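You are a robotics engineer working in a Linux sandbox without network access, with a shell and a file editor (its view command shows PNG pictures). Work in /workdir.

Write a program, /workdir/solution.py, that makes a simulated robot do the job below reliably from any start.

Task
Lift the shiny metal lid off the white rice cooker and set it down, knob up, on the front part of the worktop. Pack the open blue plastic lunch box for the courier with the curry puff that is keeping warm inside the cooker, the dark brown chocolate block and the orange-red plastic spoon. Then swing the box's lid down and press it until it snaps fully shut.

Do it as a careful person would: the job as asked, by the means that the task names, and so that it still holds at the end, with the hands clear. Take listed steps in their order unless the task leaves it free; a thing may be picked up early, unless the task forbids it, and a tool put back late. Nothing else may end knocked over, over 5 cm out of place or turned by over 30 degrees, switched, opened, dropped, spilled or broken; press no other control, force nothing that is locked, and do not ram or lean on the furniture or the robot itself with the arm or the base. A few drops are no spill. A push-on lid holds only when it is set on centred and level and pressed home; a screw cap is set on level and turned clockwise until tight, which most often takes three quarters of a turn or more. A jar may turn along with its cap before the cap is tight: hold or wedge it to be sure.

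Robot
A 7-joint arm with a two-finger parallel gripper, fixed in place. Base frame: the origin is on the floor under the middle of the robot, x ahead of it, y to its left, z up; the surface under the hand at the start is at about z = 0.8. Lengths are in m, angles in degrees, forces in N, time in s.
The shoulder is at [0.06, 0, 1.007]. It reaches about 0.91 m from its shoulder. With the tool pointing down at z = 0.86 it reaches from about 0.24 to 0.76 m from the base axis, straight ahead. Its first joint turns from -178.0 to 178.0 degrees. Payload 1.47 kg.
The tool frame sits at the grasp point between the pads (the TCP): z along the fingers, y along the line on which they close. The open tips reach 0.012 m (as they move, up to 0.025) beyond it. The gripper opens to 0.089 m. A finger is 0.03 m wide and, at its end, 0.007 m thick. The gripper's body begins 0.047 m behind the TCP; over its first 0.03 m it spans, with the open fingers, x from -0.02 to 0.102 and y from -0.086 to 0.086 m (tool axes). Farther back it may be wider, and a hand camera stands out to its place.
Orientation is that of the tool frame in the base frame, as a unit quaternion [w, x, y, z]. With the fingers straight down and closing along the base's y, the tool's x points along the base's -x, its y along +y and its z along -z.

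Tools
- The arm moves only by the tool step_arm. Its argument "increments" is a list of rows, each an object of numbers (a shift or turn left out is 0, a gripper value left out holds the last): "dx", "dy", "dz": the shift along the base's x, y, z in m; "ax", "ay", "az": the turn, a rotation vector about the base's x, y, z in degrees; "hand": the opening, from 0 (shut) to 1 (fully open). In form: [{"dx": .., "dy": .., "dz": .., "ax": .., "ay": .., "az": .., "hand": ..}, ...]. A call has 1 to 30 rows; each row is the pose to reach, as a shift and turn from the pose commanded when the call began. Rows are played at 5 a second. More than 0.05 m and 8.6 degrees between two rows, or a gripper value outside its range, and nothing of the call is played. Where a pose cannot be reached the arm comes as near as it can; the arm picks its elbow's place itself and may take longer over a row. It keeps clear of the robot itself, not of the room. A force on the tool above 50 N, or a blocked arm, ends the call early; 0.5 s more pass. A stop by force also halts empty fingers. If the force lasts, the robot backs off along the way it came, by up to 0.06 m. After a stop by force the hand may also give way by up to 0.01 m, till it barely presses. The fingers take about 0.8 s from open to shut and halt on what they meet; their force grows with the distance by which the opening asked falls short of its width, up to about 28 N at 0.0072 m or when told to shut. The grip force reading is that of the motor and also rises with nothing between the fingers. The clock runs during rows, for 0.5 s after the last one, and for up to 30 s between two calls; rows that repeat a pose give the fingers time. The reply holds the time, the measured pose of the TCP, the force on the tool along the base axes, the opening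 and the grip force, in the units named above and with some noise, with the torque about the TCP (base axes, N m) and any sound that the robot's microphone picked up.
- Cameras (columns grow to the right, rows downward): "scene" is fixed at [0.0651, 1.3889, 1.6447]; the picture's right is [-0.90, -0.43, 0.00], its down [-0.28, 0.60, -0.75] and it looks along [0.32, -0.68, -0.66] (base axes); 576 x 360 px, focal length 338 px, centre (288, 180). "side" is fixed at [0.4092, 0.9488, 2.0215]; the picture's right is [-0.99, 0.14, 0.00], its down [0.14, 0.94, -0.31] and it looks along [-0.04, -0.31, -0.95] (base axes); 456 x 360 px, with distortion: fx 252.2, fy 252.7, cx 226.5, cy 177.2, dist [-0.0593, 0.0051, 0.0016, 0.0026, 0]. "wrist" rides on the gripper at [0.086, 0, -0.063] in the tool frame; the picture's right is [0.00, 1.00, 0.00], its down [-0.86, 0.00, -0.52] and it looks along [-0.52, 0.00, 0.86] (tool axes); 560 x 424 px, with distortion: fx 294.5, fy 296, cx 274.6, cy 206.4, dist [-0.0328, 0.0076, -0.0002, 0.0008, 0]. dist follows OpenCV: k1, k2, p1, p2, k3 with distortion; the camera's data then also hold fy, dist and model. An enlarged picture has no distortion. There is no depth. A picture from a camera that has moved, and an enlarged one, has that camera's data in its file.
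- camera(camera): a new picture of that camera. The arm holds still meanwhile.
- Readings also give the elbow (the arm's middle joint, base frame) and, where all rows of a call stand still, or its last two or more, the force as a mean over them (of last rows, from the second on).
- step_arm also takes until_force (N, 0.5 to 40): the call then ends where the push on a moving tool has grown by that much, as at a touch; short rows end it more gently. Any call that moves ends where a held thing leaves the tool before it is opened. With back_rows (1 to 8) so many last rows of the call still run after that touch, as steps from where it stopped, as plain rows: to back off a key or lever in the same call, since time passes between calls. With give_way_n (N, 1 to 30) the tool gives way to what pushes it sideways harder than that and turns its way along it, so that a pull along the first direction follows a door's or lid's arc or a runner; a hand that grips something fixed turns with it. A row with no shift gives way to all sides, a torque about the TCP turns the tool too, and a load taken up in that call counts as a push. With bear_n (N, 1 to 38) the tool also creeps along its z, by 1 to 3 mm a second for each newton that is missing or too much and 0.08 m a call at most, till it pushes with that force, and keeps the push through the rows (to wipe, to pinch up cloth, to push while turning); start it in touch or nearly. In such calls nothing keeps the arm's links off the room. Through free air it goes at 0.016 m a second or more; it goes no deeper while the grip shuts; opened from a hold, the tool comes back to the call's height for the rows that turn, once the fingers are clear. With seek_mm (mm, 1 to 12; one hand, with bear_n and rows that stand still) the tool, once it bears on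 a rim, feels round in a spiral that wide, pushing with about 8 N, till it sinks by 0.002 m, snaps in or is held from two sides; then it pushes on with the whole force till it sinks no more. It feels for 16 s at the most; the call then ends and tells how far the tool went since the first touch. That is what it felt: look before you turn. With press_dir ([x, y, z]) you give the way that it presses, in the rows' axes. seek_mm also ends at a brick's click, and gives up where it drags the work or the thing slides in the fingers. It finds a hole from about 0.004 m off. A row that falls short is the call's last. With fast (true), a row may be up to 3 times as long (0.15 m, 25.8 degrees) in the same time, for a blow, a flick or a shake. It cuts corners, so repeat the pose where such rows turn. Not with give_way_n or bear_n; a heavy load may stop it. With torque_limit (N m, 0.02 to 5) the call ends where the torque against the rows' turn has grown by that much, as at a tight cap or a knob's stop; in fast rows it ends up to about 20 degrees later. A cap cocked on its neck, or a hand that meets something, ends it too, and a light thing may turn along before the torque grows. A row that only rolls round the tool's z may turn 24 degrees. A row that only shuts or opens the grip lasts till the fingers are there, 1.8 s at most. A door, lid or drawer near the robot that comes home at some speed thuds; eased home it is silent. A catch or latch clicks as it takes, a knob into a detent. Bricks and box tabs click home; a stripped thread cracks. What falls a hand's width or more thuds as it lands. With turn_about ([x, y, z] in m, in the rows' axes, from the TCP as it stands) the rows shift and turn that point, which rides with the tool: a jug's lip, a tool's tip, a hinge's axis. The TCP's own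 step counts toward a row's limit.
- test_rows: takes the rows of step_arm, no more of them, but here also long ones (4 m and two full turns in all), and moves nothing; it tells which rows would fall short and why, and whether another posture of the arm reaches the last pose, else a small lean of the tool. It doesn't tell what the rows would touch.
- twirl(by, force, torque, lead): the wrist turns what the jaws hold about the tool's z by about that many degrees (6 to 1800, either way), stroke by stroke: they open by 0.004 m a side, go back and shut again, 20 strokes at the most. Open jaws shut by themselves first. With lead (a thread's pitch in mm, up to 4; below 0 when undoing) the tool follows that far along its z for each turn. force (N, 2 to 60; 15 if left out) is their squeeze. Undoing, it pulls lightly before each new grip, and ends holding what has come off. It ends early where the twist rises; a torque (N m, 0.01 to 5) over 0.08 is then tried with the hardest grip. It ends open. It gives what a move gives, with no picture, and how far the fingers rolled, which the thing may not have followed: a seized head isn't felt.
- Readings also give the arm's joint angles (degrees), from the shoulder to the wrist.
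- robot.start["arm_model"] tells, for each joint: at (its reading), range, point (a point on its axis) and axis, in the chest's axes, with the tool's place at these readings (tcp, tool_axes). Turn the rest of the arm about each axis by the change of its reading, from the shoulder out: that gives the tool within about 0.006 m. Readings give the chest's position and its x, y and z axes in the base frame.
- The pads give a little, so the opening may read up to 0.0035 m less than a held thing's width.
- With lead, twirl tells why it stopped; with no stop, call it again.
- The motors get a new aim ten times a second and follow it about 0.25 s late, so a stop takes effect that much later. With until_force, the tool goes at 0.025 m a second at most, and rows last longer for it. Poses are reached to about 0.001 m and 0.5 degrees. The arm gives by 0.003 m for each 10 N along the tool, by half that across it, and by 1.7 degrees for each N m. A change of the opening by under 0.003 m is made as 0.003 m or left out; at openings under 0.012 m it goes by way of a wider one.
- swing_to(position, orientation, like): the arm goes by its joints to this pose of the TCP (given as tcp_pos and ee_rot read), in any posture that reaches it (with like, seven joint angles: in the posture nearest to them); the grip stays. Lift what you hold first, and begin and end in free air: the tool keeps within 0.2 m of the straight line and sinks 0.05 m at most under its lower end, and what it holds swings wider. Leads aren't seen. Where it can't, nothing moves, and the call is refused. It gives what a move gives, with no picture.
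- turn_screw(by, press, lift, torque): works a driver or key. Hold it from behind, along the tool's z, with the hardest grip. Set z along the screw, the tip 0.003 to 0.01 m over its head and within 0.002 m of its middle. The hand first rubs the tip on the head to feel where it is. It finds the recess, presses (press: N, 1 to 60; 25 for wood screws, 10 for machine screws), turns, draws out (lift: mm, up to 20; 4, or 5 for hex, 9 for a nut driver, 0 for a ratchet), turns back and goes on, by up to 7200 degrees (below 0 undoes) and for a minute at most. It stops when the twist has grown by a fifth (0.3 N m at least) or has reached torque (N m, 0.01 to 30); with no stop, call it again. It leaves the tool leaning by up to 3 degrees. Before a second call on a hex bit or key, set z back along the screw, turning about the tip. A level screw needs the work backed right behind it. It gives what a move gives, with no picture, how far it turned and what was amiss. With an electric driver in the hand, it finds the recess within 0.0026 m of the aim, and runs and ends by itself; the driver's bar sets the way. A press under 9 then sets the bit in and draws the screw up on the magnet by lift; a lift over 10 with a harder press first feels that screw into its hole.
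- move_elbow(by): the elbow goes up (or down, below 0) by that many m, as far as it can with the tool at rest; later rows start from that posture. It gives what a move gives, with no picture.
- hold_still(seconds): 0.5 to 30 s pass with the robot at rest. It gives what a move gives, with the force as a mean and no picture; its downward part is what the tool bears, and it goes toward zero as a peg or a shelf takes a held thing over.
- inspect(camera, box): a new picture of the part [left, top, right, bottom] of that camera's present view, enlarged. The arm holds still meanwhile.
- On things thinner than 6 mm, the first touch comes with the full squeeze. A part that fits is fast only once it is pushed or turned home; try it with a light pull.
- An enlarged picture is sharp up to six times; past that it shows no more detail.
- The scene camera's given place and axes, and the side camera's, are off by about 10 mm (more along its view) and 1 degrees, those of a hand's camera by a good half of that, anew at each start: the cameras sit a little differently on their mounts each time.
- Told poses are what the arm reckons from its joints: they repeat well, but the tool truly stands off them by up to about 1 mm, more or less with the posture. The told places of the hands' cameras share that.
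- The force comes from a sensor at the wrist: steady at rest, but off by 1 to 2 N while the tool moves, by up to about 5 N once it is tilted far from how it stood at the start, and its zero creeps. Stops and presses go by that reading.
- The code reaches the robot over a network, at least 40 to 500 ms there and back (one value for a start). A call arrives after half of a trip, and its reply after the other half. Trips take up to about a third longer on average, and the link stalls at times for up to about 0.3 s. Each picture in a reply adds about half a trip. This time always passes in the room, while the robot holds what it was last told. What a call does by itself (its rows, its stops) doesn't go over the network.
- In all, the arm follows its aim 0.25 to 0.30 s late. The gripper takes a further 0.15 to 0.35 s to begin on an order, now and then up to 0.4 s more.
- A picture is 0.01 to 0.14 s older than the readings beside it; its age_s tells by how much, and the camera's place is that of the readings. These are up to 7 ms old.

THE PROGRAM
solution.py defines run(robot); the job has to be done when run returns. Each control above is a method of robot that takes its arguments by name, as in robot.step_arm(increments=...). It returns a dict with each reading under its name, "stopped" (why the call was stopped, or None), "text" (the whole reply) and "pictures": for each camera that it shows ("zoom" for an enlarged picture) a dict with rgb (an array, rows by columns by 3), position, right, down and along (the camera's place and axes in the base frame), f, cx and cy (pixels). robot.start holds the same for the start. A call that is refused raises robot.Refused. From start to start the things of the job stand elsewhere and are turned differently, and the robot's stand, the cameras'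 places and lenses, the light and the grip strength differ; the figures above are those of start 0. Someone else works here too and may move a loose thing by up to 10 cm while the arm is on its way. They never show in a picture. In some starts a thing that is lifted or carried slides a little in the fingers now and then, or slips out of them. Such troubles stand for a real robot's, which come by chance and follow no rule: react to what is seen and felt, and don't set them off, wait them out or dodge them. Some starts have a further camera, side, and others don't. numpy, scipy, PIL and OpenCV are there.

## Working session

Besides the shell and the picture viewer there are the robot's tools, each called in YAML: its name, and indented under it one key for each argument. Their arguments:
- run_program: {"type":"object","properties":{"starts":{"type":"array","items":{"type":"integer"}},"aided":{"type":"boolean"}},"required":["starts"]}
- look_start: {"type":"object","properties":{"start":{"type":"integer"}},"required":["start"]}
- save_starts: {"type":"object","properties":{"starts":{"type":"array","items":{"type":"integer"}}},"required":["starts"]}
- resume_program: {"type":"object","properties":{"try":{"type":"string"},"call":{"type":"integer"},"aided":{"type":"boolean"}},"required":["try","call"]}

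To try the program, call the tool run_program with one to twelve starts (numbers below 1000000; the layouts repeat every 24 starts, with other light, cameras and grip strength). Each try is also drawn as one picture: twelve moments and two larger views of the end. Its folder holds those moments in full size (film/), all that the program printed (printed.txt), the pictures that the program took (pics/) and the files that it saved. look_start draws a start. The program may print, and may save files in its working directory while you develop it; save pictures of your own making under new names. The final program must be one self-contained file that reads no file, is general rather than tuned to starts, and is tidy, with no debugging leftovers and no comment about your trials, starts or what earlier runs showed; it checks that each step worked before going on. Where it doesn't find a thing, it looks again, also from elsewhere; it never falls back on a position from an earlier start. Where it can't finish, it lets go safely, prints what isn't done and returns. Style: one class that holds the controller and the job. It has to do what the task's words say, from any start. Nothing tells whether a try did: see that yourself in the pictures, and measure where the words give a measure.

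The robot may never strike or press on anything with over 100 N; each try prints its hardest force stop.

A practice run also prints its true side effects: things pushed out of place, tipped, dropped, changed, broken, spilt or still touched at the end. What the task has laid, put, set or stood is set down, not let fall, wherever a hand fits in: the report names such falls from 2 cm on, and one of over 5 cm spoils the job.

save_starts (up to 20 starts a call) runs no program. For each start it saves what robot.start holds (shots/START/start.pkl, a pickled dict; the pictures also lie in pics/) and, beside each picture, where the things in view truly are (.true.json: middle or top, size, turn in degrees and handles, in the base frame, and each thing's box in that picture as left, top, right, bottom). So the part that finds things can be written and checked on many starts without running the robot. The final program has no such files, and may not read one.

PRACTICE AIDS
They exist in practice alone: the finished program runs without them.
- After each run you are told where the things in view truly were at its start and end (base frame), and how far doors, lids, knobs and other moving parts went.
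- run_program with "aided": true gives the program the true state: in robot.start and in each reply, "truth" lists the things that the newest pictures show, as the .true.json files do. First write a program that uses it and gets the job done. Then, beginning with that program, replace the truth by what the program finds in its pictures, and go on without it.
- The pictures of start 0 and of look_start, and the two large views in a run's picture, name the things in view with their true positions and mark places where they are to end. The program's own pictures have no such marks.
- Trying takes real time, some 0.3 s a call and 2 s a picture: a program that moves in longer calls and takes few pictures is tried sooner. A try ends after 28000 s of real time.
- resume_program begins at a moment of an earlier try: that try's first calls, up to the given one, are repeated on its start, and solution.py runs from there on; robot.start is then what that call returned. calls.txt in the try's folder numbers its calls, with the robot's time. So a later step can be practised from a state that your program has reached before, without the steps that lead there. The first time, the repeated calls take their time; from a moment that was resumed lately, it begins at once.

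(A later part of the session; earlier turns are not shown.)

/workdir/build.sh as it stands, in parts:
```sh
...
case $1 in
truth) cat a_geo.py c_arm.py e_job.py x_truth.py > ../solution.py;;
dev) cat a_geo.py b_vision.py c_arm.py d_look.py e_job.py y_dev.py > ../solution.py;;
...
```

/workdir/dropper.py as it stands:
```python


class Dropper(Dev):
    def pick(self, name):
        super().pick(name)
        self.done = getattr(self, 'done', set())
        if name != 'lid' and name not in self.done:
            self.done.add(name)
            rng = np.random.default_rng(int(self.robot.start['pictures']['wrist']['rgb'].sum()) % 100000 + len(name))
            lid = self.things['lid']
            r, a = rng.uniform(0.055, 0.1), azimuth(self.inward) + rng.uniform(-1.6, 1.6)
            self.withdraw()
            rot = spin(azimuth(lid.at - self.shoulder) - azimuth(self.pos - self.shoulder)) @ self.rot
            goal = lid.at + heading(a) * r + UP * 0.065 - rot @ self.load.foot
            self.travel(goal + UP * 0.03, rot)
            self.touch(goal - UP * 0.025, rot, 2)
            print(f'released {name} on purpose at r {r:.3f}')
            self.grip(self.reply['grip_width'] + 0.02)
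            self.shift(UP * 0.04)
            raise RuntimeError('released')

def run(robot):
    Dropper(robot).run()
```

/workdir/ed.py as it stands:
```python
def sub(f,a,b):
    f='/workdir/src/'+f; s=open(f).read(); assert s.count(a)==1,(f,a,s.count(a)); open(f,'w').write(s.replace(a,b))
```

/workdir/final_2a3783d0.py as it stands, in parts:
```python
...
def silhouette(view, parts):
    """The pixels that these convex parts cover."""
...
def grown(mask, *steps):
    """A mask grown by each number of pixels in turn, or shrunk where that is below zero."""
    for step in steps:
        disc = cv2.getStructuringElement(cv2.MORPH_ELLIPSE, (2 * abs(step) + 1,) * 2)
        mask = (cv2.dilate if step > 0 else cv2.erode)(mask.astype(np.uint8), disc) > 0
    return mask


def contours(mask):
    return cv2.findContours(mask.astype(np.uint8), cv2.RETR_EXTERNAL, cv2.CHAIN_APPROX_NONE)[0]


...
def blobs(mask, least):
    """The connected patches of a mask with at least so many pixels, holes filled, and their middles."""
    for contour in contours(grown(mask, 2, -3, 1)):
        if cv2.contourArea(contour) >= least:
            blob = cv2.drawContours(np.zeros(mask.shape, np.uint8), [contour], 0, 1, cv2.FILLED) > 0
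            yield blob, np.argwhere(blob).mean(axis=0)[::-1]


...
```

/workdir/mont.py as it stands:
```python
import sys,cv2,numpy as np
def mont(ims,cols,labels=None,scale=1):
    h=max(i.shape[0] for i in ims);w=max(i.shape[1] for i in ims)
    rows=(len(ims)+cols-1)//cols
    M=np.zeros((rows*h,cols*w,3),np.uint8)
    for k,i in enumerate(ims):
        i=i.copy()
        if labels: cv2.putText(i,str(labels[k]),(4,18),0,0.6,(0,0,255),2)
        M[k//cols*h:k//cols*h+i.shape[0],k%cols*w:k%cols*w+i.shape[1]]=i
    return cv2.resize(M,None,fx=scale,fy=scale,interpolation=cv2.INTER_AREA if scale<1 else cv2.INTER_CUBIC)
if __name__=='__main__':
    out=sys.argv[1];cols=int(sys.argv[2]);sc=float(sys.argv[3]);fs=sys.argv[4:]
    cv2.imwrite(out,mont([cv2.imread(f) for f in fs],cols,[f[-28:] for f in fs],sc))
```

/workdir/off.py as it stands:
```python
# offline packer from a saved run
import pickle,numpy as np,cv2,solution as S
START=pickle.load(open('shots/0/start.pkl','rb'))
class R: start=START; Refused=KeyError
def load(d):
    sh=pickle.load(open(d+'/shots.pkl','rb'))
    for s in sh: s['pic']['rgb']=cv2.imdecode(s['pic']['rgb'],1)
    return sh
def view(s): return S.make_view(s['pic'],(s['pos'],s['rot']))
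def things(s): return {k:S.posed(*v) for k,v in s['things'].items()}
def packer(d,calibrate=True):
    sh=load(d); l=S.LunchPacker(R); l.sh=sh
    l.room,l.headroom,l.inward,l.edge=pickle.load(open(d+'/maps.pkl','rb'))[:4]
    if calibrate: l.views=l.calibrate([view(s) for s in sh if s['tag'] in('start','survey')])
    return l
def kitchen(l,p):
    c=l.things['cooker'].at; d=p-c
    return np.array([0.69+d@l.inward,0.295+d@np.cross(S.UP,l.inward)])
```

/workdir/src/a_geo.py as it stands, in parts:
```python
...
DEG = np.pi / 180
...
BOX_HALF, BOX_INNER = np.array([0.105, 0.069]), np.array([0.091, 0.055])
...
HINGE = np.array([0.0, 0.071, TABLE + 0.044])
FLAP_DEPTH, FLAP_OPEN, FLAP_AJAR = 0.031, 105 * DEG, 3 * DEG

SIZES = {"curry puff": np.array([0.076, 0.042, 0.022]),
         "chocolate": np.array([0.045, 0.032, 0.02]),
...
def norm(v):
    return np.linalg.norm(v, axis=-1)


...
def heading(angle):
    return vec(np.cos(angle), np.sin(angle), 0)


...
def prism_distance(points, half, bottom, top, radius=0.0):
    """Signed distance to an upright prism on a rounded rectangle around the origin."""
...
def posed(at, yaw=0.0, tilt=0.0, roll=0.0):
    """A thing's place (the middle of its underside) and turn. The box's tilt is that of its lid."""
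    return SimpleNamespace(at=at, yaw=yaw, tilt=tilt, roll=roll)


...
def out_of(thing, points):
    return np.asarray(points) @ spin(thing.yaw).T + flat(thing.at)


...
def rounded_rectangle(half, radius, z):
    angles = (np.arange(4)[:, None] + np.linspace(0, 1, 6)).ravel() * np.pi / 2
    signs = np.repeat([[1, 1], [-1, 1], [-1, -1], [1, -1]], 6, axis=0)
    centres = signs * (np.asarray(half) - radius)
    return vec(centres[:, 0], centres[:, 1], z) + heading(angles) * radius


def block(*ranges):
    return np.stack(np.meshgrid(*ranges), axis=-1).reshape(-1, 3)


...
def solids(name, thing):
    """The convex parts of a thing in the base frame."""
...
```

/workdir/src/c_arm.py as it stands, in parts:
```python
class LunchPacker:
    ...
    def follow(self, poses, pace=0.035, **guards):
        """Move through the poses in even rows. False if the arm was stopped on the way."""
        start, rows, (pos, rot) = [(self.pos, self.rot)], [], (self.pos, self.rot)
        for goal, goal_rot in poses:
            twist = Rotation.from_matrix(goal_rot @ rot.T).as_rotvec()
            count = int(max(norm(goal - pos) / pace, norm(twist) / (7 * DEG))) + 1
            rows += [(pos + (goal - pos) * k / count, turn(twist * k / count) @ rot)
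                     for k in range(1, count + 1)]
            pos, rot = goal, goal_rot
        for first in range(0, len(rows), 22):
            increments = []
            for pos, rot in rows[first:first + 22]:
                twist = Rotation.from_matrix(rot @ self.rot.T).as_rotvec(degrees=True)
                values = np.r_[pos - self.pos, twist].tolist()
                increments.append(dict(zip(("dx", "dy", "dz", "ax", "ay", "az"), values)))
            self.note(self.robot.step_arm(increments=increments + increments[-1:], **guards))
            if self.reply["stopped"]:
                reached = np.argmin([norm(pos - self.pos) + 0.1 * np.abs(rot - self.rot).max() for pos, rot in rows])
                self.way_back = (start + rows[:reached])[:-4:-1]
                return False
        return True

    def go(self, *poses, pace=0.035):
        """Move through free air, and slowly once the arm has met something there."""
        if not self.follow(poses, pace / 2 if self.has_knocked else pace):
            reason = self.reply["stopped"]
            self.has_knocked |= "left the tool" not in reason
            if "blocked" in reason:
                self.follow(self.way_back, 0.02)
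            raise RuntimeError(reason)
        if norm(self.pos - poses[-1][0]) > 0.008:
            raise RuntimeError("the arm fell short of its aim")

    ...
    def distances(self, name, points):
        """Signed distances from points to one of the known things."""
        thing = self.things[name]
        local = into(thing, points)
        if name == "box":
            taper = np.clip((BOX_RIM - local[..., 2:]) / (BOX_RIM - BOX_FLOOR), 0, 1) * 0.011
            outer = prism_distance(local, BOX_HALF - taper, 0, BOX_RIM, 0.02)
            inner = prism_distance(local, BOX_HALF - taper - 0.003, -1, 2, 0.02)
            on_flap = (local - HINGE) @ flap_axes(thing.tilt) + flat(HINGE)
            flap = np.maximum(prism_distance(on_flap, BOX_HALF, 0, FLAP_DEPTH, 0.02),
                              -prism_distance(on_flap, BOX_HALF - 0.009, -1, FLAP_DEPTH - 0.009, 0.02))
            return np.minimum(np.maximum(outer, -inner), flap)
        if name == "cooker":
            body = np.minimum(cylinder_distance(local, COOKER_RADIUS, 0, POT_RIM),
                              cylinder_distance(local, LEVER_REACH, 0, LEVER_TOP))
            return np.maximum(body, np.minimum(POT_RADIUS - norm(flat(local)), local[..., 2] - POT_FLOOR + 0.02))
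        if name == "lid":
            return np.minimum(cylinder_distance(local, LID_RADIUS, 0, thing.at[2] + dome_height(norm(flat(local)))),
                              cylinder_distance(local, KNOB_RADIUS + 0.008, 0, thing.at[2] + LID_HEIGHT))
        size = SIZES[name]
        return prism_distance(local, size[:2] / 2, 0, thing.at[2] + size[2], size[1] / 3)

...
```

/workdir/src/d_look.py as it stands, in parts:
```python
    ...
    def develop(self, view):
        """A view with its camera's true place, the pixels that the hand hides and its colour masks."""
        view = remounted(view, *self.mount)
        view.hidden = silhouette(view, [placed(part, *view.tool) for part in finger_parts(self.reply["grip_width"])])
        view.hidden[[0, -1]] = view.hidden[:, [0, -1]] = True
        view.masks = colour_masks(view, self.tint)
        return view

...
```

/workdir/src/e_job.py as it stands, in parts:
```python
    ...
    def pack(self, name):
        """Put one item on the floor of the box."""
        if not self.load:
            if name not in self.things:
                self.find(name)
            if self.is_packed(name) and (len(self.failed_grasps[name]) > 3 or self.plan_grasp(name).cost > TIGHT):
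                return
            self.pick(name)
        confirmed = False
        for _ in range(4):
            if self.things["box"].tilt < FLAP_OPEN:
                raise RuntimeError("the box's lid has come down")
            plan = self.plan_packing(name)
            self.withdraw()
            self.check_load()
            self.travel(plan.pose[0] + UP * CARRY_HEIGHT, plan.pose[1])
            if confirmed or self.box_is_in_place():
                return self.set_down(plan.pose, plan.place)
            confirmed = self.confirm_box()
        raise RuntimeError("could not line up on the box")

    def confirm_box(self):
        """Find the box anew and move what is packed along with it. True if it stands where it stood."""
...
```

View /workdir/v/a.png

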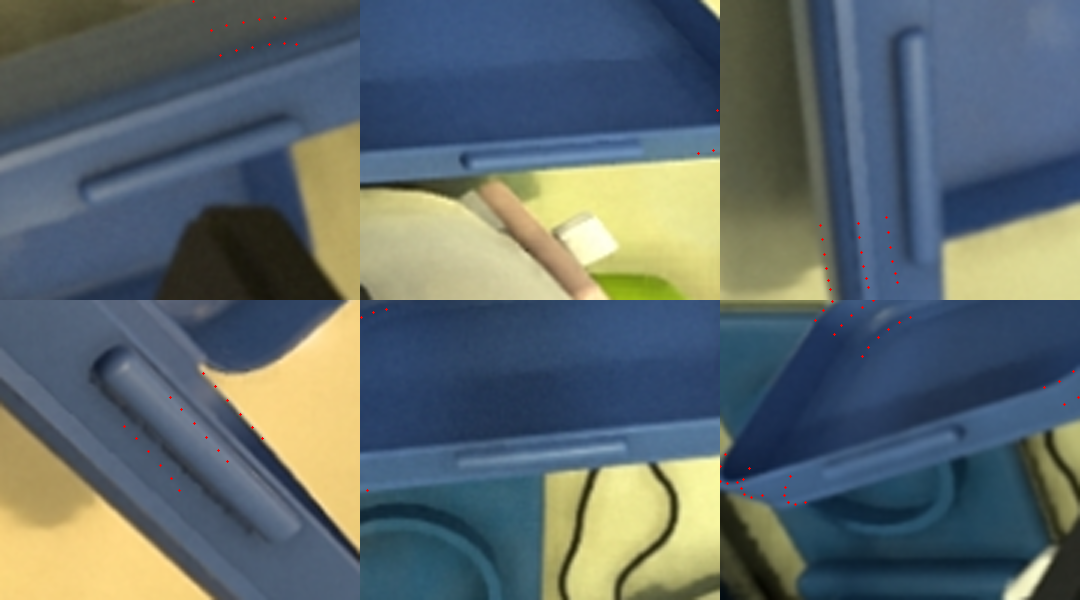

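```bash
cd /workdir && python3 - <<'EOF'
from ed import sub
sub('c_arm.py','''            return np.minimum(np.maximum(outer, -inner), flap)
''','''            thumb_bar = prism_distance(on_flap + [0, BOX_HALF[1], 0], THUMB_BAR_HALF, 0, 0.02)
            return np.min([np.maximum(outer, -inner), flap, thumb_bar], axis=0)
''')
sub('a_geo.py','''FLAP_DEPTH, FLAP_OPEN, FLAP_AJAR = 0.031, 105 * DEG, 3 * DEG
''','''FLAP_DEPTH, FLAP_OPEN, FLAP_AJAR = 0.031, 105 * DEG, 3 * DEG
THUMB_BAR_HALF = np.array([0.035, 0.012])
''')
sub('c_arm.py','''            if self.reply["stopped"]:
                reached = np.argmin([norm(pos - self.pos) + 0.1 * np.abs(rot - self.rot).max() for pos, rot in rows])
                self.way_back = (start + rows[:reached])[:-4:-1]
                return False
''','''            reached = np.argmin([norm(pos - self.pos) + 0.1 * np.abs(rot - self.rot).max() for pos, rot in rows])
            self.way_back = (start + rows[:reached])[:-4:-1]
            if self.reply["stopped"]:
                return False
''')
sub('c_arm.py','''        """Move through free air, and slowly once the arm has met something there."""
        if not self.follow(poses, pace / 2 if self.has_knocked else pace):
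            reason = self.reply["stopped"]
            self.has_knocked |= "left the tool" not in reason
            if "blocked" in reason:
                self.follow(self.way_back, 0.02)
            raise RuntimeError(reason)
''','''        """Move through free air. Back away from anything met there, and move slowly from then on."""
        self.follow(poses, pace / 2 if self.has_knocked else pace)
        presses = norm(self.reply["force"]) > 12
        if self.reply["stopped"] or presses:
            reason = self.reply["stopped"] or "the hand met something on its way"
            self.has_knocked |= "left the tool" not in reason
            if presses or "blocked" in reason:
                self.follow(self.way_back, 0.02)
            raise RuntimeError(reason)
''')
sub('e_job.py','''        confirmed = False
''','''        confirmed = self.has_knocked and self.confirm_box()
''')
EOF
./build.sh dev && python3 t_171.py | sed -n '1p;14,17p' && python3 - <<'EOF'
# largest force reading after any unstopped call in earlier logged tries (threshold check)
import glob,re,numpy as np
big=[]
for f in glob.glob('/workdir/runs/0[34]*/log.txt'):
    for line in open(f):
        m=re.match(r'  t\d+ \[.*?\] F \[(.*?)\]',line)
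        if m and 'stopped' not in line:
            F=np.linalg.norm([float(x) for x in m[1].split(',')])
            if F>6: big.append((f.split('/')[-2],round(F)))
from collections import Counter
print(Counter(d for d,_ in big))
EOF
sed -i "s/if name != 'lid' and name not in self.done/if name in ('chocolate', 'spoon') and name not in self.done/; s/azimuth(self.inward) + rng.uniform(-1.6, 1.6)/azimuth(self.open_end) + np.pi * rng.integers(2) + rng.uniform(-0.6, 0.6)/" dropper.py && cat dropper.py >> solution.py
```

```text
[348, 274, 314, 335, 276]
21 [ 0.429 -0.195  1.047] 0.019 [ 0.024 -0.018  0.04 ] load [-0.007  0.116  1.009]
22 [ 0.42  -0.201  1.047] 0.018 [ 0.032 -0.013  0.04 ] load [-0.007  0.112  1.009]
23 [ 0.411 -0.207  1.047] 0.018 [ 0.032 -0.013  0.04 ] load [-0.006  0.108  1.009]
24 [ 0.402 -0.212  1.047] 0.018 [ 0.035 -0.004  0.039] load [-0.002  0.108  1.009]
Counter({'045_start171': 6, '036_start253': 4})
```

run_program:
  starts: [168,171,178,167]

```text
start 168: the program ran to its end; ended at 423 s after 180 calls; force stops 0; side effects: lunch box was pushed out of place; picture: runs/046_start168/film.png
truly, at the start (base frame, m): rice cooker lid middle [0.69, 0.295, 0.982], turned -135.0 degrees; worktop top [0.4, 0.63, 0.8], turned 180.0 degrees; lunch box top [0.315, 0.314, 0.804], turned -126.0 degrees; chocolate block middle [0.273, 0.489, 0.81], turned -83.0 degrees; soup spoon middle [0.311, 0.701, 0.803], turned -48.0 degrees; lunch box lid middle [0.405, 0.248, 0.91], turned to 105.0 degrees (shut 0.0, open 105.0); lunch box middle [0.315, 0.314, 0.821], turned -126.0 degrees
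truly, at the end (base frame, m): rice cooker lid middle [0.459, 0.506, 0.828], turned -19.0 degrees; worktop top [0.4, 0.63, 0.8], turned 180.0 degrees; curry puff middle [0.372, 0.327, 0.815], turned -130.0 degrees; lunch box top [0.358, 0.286, 0.804], turned -138.0 degrees; chocolate block middle [0.255, 0.278, 0.853], turned -71.0 degrees; soup spoon middle [0.311, 0.701, 0.803], turned -48.0 degrees; lunch box lid middle [0.433, 0.203, 0.91], turned to 105.0 degrees (shut 0.0, open 105.0); lunch box middle [0.358, 0.286, 0.821], turned -138.0 degrees; mixer whisk middle [0.547, 0.05, 1.078], turned to -0.0 degrees (shut 0.0, open 360.0); cook lever middle [0.598, 0.387, 0.871], turned to -0.0 degrees (shut 0.0, open 16.0); rice cooker pot middle [0.69, 0.295, 0.899], turned -135.0 degrees; rice cooker middle [0.687, 0.298, 0.875], turned -135.0 degrees
truly, parts that move: lunch box lid turns from 0 (shut) to 105 (open) degrees: 105 at the start, 104.7 to 105 on the way, 105 at the end; mixer whisk turns from 0 (shut) to 360 (open) degrees: -0 at the start, -0 to -0 on the way, -0 at the end; water temperature dial turns from 0 (shut) to 240 (open) degrees: 0 at the start, 0 to 0 on the way, 0 at the end; dispenser tap turns from 0 (shut) to 60 (open) degrees: 0 at the start, 0 to 0 on the way, 0 at the end; mixer head turns from 0 (shut) to 52 (open) degrees: 52 at the start, 52 to 52 on the way, 52 at the end; cook lever turns from 0 (shut) to 16 (open) degrees: -0 at the start, -0 to -0 on the way, -0 at the end; pot cupboard right door turns from 0 (shut) to 92 (open) degrees: 0 at the start, 0 to 0 on the way, 0 at the end; cutlery unit top drawer slides from 0 (shut) to 380 (open) mm: 0 at the start, 0 to 0 on the way, 0 at the end
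released chocolate on purpose at r 0.100
pack: released
pack: the hand met something over the chocolate
pack: the hand met something over the chocolate
pack: found no footing for the chocolate
pack: found no footing for the chocolate
pack: found no footing for the chocolate
pack: found no footing for the chocolate
pack: found no footing for the chocolate
Giving up: found no footing for the chocolate
Not done: pack the chocolate, pack the spoon, shut the box
kn=18 li=13 grcu=19 pacu=0 grch=0 grch=36 grch=36 grch=40 grch=36 grch=48 grch=38 grch=15 pach=0 pach=0 pach=0 pach=0 pach=0 cpu 112 t 423

start 171: the program ran to its end; ended at 415 s after 163 calls; force stops 0; side effects: none; picture: runs/046_start171/film.png
truly, at the start (base frame, m): rice cooker lid middle [0.661, -0.315, 0.982], turned 180.0 degrees; worktop top [0.693, 0.127, 0.8], turned 135.0 degrees; lunch box top [0.305, -0.206, 0.804], turned -74.0 degrees; chocolate block middle [0.655, 0.228, 0.81], turned -141.0 degrees; soup spoon middle [0.453, -0.083, 0.803], turned 172.0 degrees; lunch box lid middle [0.412, -0.175, 0.91], turned to 105.0 degrees (shut 0.0, open 105.0); mixer whisk middle [0.387, -0.387, 1.078], turned to -0.0 degrees (shut 0.0, open 360.0); mixer head middle [0.516, -0.516, 1.142], turned to 52.0 degrees (shut 0.0, open 52.0); lunch box middle [0.305, -0.206, 0.821], turned -74.0 degrees; rice cooker pot middle [0.661, -0.315, 0.899], turned 180.0 degrees; stand mixer middle [0.46, -0.46, 0.924], turned -135.0 degrees; cook lever middle [0.661, -0.185, 0.871], turned to -0.0 degrees (shut 0.0, open 16.0); rice cooker middle [0.661, -0.31, 0.875], turned 180.0 degrees; baking soda jar middle [0.694, -0.486, 1.085], turned -170.0 degrees; rice cooker cord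 middle [0.576, -0.394, 0.812]; almond drop bottle middle [0.694, -0.486, 1.16], turned -170.0 degrees
truly, at the end (base frame, m): rice cooker lid middle [0.611, 0.025, 0.828], turned -150.0 degrees; worktop top [0.693, 0.127, 0.8], turned 135.0 degrees; lunch box top [0.307, -0.207, 0.804], turned -74.0 degrees; chocolate block middle [0.271, -0.165, 0.814], turned 115.0 degrees; soup spoon middle [0.33, -0.199, 0.807], turned -74.0 degrees; lunch box lid middle [0.304, -0.208, 0.867], turned to -0.0 degrees (shut 0.0, open 105.0); mixer whisk middle [0.387, -0.387, 1.078], turned to -0.0 degrees (shut 0.0, open 360.0); lunch box middle [0.307, -0.207, 0.821], turned -74.0 degrees; mixer head middle [0.516, -0.516, 1.142], turned to 52.0 degrees (shut 0.0, open 52.0); stand mixer middle [0.46, -0.46, 0.924], turned -135.0 degrees; rice cooker cord middle [0.576, -0.394, 0.812]; cook lever middle [0.661, -0.185, 0.871], turned to -0.0 degrees (shut 0.0, open 16.0); rice cooker pot middle [0.661, -0.315, 0.899], turned -180.0 degrees
truly, parts that move: lunch box lid turns from 0 (shut) to 105 (open) degrees: 105 at the start, -0 to 105 on the way, -0 at the end; mixer whisk turns from 0 (shut) to 360 (open) degrees: -0 at the start, -0 to -0 on the way, -0 at the end; mixer head turns from 0 (shut) to 52 (open) degrees: 52 at the start, 52 to 52 on the way, 52 at the end; cook lever turns from 0 (shut) to 16 (open) degrees: -0 at the start, -0 to -0 on the way, -0 at the end
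released chocolate on purpose at r 0.085
pack: released
released spoon on purpose at r 0.090
pack: released
The lunch box is packed and shut.
kn=6 li=6 grcu=11 pacu=0 grch=0 grch=10 pach=0 grsp=0 grsp=32 pasp=0 sw=0 cpu 56 t 415

start 178: the program ran to its end; ended at 394 s after 160 calls; force stops 0; side effects: none; picture: runs/046_start178/film.png
truly, at the start (base frame, m): rice cooker lid middle [0.74, 0.245, 0.982], turned -135.0 degrees; worktop top [0.45, 0.58, 0.8], turned 180.0 degrees; lunch box top [0.402, 0.173, 0.804], turned -122.0 degrees; chocolate block middle [0.402, 0.392, 0.81], turned 76.0 degrees; soup spoon middle [0.351, 0.621, 0.803], turned 54.0 degrees; lunch box lid middle [0.497, 0.114, 0.91], turned to 105.0 degrees (shut 0.0, open 105.0); lunch box middle [0.402, 0.173, 0.821], turned -122.0 degrees; cook lever middle [0.648, 0.337, 0.871], turned to -0.0 degrees (shut 0.0, open 16.0); mixer whisk middle [0.597, 0.0, 1.078], turned to -0.0 degrees (shut 0.0, open 360.0); canister lid middle [0.785, 0.44, 1.045], turned 180.0 degrees; rice cooker pot middle [0.74, 0.245, 0.899], turned -135.0 degrees; rice cooker middle [0.737, 0.248, 0.875], turned -135.0 degrees
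truly, at the end (base frame, m): rice cooker lid middle [0.46, 0.526, 0.828], turned -37.0 degrees; worktop top [0.45, 0.58, 0.8], turned 180.0 degrees; lunch box top [0.404, 0.173, 0.804], turned -122.0 degrees; chocolate block middle [0.36, 0.139, 0.814], turned 76.0 degrees; soup spoon middle [0.43, 0.161, 0.807], turned 58.0 degrees; lunch box lid middle [0.402, 0.175, 0.867], turned to -0.0 degrees (shut 0.0, open 105.0); lunch box middle [0.404, 0.173, 0.821], turned -122.0 degrees; mixer whisk middle [0.597, 0.0, 1.078], turned to -0.0 degrees (shut 0.0, open 360.0); cook lever middle [0.648, 0.337, 0.871], turned to -0.0 degrees (shut 0.0, open 16.0); rice cooker pot middle [0.74, 0.245, 0.899], turned -135.0 degrees; rice cooker middle [0.737, 0.248, 0.875], turned -135.0 degrees; rice cooker cord middle [0.736, 0.128, 0.812]
truly, parts that move: lunch box lid turns from 0 (shut) to 105 (open) degrees: 105 at the start, -0 to 105 on the way, -0 at the end; cook lever turns from 0 (shut) to 16 (open) degrees: -0 at the start, -0 to -0 on the way, -0 at the end; mixer whisk turns from 0 (shut) to 360 (open) degrees: -0 at the start, -0 to -0 on the way, -0 at the end; mixer head turns from 0 (shut) to 52 (open) degrees: 52 at the start, 52 to 52 on the way, 52 at the end; water temperature dial turns from 0 (shut) to 240 (open) degrees: 0 at the start, 0 to 0 on the way, 0 at the end; cutlery unit top drawer slides from 0 (shut) to 380 (open) mm: 0 at the start, 0 to 0 on the way, 0 at the end; pot cupboard right door turns from 0 (shut) to 92 (open) degrees: 0 at the start, 0 to 0 on the way, 0 at the end; pot cupboard left door turns from 0 (shut) to 92 (open) degrees: 0 at the start, 0 to 0 on the way, 0 at the end
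released chocolate on purpose at r 0.078
pack: released
released spoon on purpose at r 0.077
pack: released
The lunch box is packed and shut.
kn=24 li=20 grcu=12 pacu=0 grch=0 grch=4 pach=0 grsp=0 grsp=15 pasp=0 sw=8 cpu 63 t 394

start 167: the program ran to its end; ended at 477 s after 200 calls; force stops 0; side effects: none; picture: runs/046_start167/film.png
truly, at the start (base frame, m): rice cooker lid middle [0.74, 0.295, 0.982], turned -135.0 degrees; worktop top [0.45, 0.63, 0.8], turned 180.0 degrees; lunch box top [0.419, 0.146, 0.804], turned -172.0 degrees; chocolate block middle [0.448, 0.548, 0.81], turned -72.0 degrees; soup spoon middle [0.404, 0.671, 0.803], turned 41.0 degrees; lunch box lid middle [0.434, 0.035, 0.91], turned to 105.0 degrees (shut 0.0, open 105.0)
truly, at the end (base frame, m): rice cooker lid middle [0.403, 0.388, 0.828], turned -135.0 degrees; worktop top [0.45, 0.63, 0.8], turned 180.0 degrees; lunch box top [0.42, 0.147, 0.804], turned -173.0 degrees; chocolate block middle [0.467, 0.178, 0.814], turned 97.0 degrees; soup spoon middle [0.438, 0.12, 0.807], turned 10.0 degrees; lunch box lid middle [0.42, 0.149, 0.867], turned to -0.0 degrees (shut 0.0, open 105.0); mixer whisk middle [0.597, 0.05, 1.078], turned to -0.0 degrees (shut 0.0, open 360.0); lunch box middle [0.42, 0.147, 0.821], turned -173.0 degrees; cook lever middle [0.648, 0.387, 0.871], turned to -0.0 degrees (shut 0.0, open 16.0); rice cooker pot middle [0.74, 0.295, 0.899], turned -135.0 degrees; rice cooker middle [0.737, 0.298, 0.875], turned -135.0 degrees; rice cooker cord middle [0.736, 0.178, 0.812]; water temperature dial middle [0.405, -0.19, 1.165], turned to 0.0 degrees (shut 0.0, open 240.0); mixer head middle [0.779, 0.05, 1.142], turned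 to 52.0 degrees (shut 0.0, open 52.0); stand mixer middle [0.7, 0.05, 0.924], turned -90.0 degrees; dispenser tap middle [0.452, -0.19, 1.231], turned to 0.0 degrees (shut 0.0, open 60.0)
truly, parts that move: lunch box lid turns from 0 (shut) to 105 (open) degrees: 105 at the start, -0 to 105 on the way, -0 at the end; mixer whisk turns from 0 (shut) to 360 (open) degrees: -0 at the start, -0 to -0 on the way, -0 at the end; water temperature dial turns from 0 (shut) to 240 (open) degrees: 0 at the start, 0 to 0 on the way, 0 at the end; dispenser tap turns from 0 (shut) to 60 (open) degrees: 0 at the start, 0 to 0 on the way, 0 at the end; mixer head turns from 0 (shut) to 52 (open) degrees: 52 at the start, 52 to 52 on the way, 52 at the end; cook lever turns from 0 (shut) to 16 (open) degrees: -0 at the start, -0 to -0 on the way, -0 at the end; cutlery unit top drawer slides from 0 (shut) to 380 (open) mm: 0 at the start, 0 to 0 on the way, 0 at the end; pot cupboard left door turns from 0 (shut) to 92 (open) degrees: 0 at the start, 0 to 0 on the way, 0 at the end
released chocolate on purpose at r 0.096
pack: released
released spoon on purpose at r 0.094
pack: released
pack: missed the spoon
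pack: missed the spoon
pack: the hand met something over the spoon
The lunch box is packed and shut.
kn=13 li=9 grcu=26 pacu=1 grch=0 grch=1 pach=0 grsp=0 grsp=43 grsp=47 grsp=44 grsp=44 grsp=80 grsp=60 pasp=9 sw=1 cpu 91 t 477
```

```bash
cd /workdir; awk '/PLAN plan_grasp chocolate/{f=1} f' runs/046_start168/log.txt | grep -v -E "^PIC|plan_view|TRAVEL" | sed -E 's/\] F \[/ F /; s/ \[[-0-9, ]+\] / /' | sed -n '10,92p' | grep -v -E "^  t.* F -?0\.[0-9], -?0\.[0-9], -?0\.[0-9]\] w [0-9.]+ [0-9.]+ $" | cut -c1-120
```

```text
RECOVER RuntimeError: released
SEEN chocolate [0.4166 0.4028 0.809 ] -78 -9 score 0.96 shown 1.00 None 0.1s
PLAN plan_grasp chocolate cost 36.1 [0.411 0.399 0.839] r 0.53 yaw,lean [143.  -3. -18.] 7.8s
UNSEEN chocolate
SEEN chocolate [0.4167 0.4022 0.8091] -78 -9 score 0.95 shown 1.00  d 1 0.1s
PLAN plan_grasp chocolate cost 36.2 [0.411 0.399 0.839] r 0.53 yaw,lean [143.  -3. -18.] 8.0s
UNSEEN chocolate
SEEN chocolate [0.4167 0.4021 0.8091] -78 9 score 0.95 shown 1.00  d 0 0.1s
PLAN plan_grasp chocolate cost 39.7 [0.417 0.395 0.843] r 0.53 yaw,lean [54.  6. -9.] 8.8s
SEEN chocolate [0.4158 0.4023 0.8087] -78 9 score 0.95 shown 1.00  d 1 0.1s
SEEN chocolate [0.4148 0.4064 0.8086] -77 -8 score 0.87 shown 1.00  d 4 0.1s
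  t265 [0.4142, 0.3947, 0.8671 F 0.1, -0.4, 0.9] w 0.0537 0.8 stopped in row 10: touch
RECOVER RuntimeError: the hand met something over the chocolate
PLAN plan_grasp chocolate cost 36.2 [0.41  0.399 0.838] r 0.53 yaw,lean [143.  -2. -18.] 8.2s
UNSEEN chocolate
SEEN chocolate [0.4169 0.4031 0.8093] -78 9 score 0.95 shown 1.00  d 4 0.1s
PLAN plan_grasp chocolate cost 47.8 [0.416 0.399 0.842] r 0.53 yaw,lean [-128.   -4.   -3.] 8.0s
SEEN chocolate [0.4173 0.4009 0.8094] -77 -12 score 0.89 shown 1.00  d 2 0.1s
SEEN chocolate [0.4175 0.4003 0.8102] -75 -12 score 0.85 shown 1.00  d 1 0.1s
  t319 [0.4145, 0.3956, 0.8675 F -0.4, -0.5, 1.2] w 0.0537 0.2 stopped in row 9: touch
RECOVER RuntimeError: the hand met something over the chocolate
PLAN plan_grasp chocolate cost 37.6 [0.412 0.397 0.842] r 0.53 yaw,lean [-35.  -1. -18.] 8.3s
SEEN chocolate [0.4272 0.3976 0.8098] -50 7 score 0.94 shown 1.00 MOVED d 10 0.1s
PLAN plan_grasp chocolate cost 14.6 [0.436 0.397 0.845] r 0.55 yaw,lean [-5.  4. 14.] 8.4s
SEEN chocolate [0.4297 0.4005 0.8089] -52 -6 score 0.81 shown 1.00  d 4 0.1s
SEEN chocolate [0.4323 0.4015 0.8089] -51 6 score 0.76 shown 1.00  d 3 0.1s
  t361 [0.4416, 0.4008, 0.8449 F -0.2, -0.6, 2.4] w 0.0432 11.3 
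PLAN plan_packing chocolate cost 0.0 [0.277 0.279 0.839] r 0.35 yaw,lean [-32.  15.   8.] 2.7s
BOX ok
```

```bash
cd /workdir && python3 - <<'EOF'
import off,solution as S,numpy as np,cv2
from mont import mont
l=off.packer('runs/046_start168'); ims=[];labs=[]
idx=[i for i,s in enumerate(l.sh) if s['tag']=='check box']
sp=[i for i,s in enumerate(l.sh) if s['tag']=='spot chocolate']
for i in [sp[2],sp[3],sp[-3]]+idx[1:2]:
    s=l.sh[i]; l.things=off.things(s); l.reply={'grip_width':s['width']}; v=l.develop(off.view(s))
    im=v.rgb.clip(0,255).astype(np.uint8)[...,::-1].copy(); m=S.silhouette(v,S.solids('box',l.things['box'])); im[m&~S.grown(m,-1)]=(0,0,255)
    ims.append(im); labs.append(f"{i} t{s['clock']:.0f}")
cv2.imwrite('v/a.png',mont(ims,4,labs,0.55))
EOF
```

```text
(no output)
```

View /workdir/v/a.png

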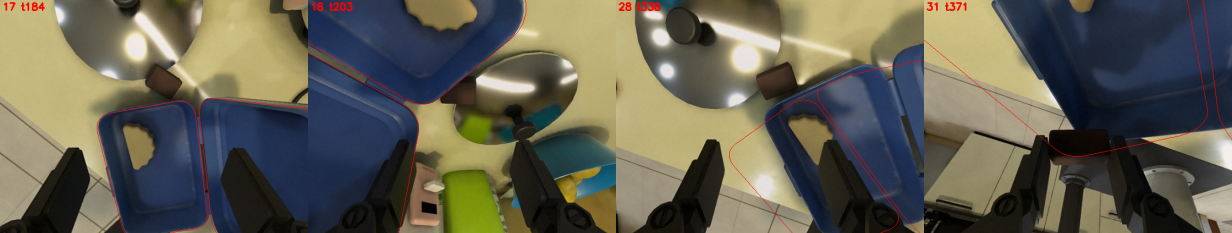

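```bash
cd /workdir && grep -E "^  t3(1[4-9]|2[0-9]|3[0-8]) " runs/046_start168/log.txt | cut -c1-125; cat > t_box.py <<'EOF'
import sys,glob,numpy as np,cv2,off,solution as S
from multiprocessing import Pool
def measure(view,box):
    blue=S.grown(view.masks['box'],-2,2)
    wider=[part[:,None]+S.block(*[(-0.008,0.008)]*3) for part in S.solids('box',box)]
    allowed=S.silhouette(view,[p.reshape(-1,3) for p in wider])
    tray=S.silhouette(view,[S.out_of(box,S.rounded_rectangle(S.BOX_INNER,0.02,S.BOX_RIM))])&~view.hidden
    found=np.any([b for b,_ in S.blobs(blue,2500) if np.any(b&allowed)]+[np.zeros_like(blue)],axis=0)
    old=np.sum(found&~allowed)<1200 and np.sum(tray&blue)>=0.3*tray.sum()
    hull=np.zeros(blue.shape,np.uint8)
    if found.any(): cv2.fillConvexPoly(hull,cv2.convexHull(np.vstack(S.contours(found))),1)
    return old,int(np.sum(tray&(hull==0)&view.masks['pale'])),int(tray.sum())
def one(d):
    try: l=off.packer(d)
    except Exception: return []
    out=[]
    for i,s in enumerate(l.sh):
        if s['tag']=='check box':
            l.reply={'grip_width':s['width']}; v=l.develop(off.view(s)); b=off.things(s)['box']
            sh=[measure(v,S.posed(b.at+S.heading(a)*0.03,b.yaw,b.tilt)) for a in np.arange(6)*np.pi/3]
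            out.append((d[5:],i,measure(v,b),sh))
    return out
if __name__=='__main__':
    ds=[d[:-9] for d in sorted(glob.glob('runs/0[234]*/maps.pkl'))][-75:]
    with Pool(2) as p: R=sum(p.map(one,ds),[])
    print(len(R),'old rejects',[(r[0],r[1]) for r in R if not r[2][0]][:8])
    print('largest',[(r[0],r[1],r[2][1]) for r in sorted(R,key=lambda r:-r[2][1])[:12]])
    sh=[m for r in R if r[2][0] for m in r[3]]
    for T in (1e9,2500,1200,600): print(T,'3 cm shifts caught %.2f'%np.mean([(not m[0]) or m[1]>T for m in sh]))
EOF
OMP_NUM_THREADS=1 timeout 570 python3 t_box.py
```

```text
  t316 [0.4117, 0.3968, 0.898] F [-0.2, 0.3, -0.1] w 0.0537 0.1 [47, 13, 2, 113, -5, 50, 132] 
  t319 [0.4145, 0.3956, 0.8675] F [-0.4, -0.5, 1.2] w 0.0537 0.2 [46, 16, 3, 114, -5, 46, 129] stopped in row 9: touch
  t321 [0.4144, 0.3956, 0.8677] F [0.0, 0.0, 0.3] w 0.0537 0.1 [46, 16, 3, 114, -6, 46, 130] 
  t322 [0.4095, 0.3953, 0.9303] F [0.0, 0.0, -0.1] w 0.0537 0.0 [46, 10, 3, 111, -5, 55, 129] 
  t334 [0.3978, 0.3839, 0.9465] F [0.0, 0.0, -0.1] w 0.0537 0.1 [43, 1, 6, 121, -3, 46, 80] 
  t336 [0.3884, 0.3738, 0.946] F [0.0, 0.0, -0.1] w 0.0537 0.1 [43, -4, 5, 131, 0, 35, 35] 
  t338 [0.3883, 0.3738, 0.946] F [0.0, 0.0, -0.3] w 0.0663 0.0 [43, -4, 5, 131, 0, 35, 35] 
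282 old rejects []
largest [('046_start168', 32, 24080), ('046_start168', 31, 24022), ('046_start168', 35, 23805), ('046_start168', 33, 23762), ('046_start168', 34, 23714), ('046_start171', 14, 9288), ('029_start105', 14, 7112), ('046_start167', 14, 5139), ('026_start116', 13, 5104), ('029_start120', 14, 4379), ('036_start263', 14, 4360), ('029_start130', 14, 4306)]
1000000000.0 3 cm shifts caught 0.57
2500 3 cm shifts caught 0.84
1200 3 cm shifts caught 0.88
600 3 cm shifts caught 0.90
```

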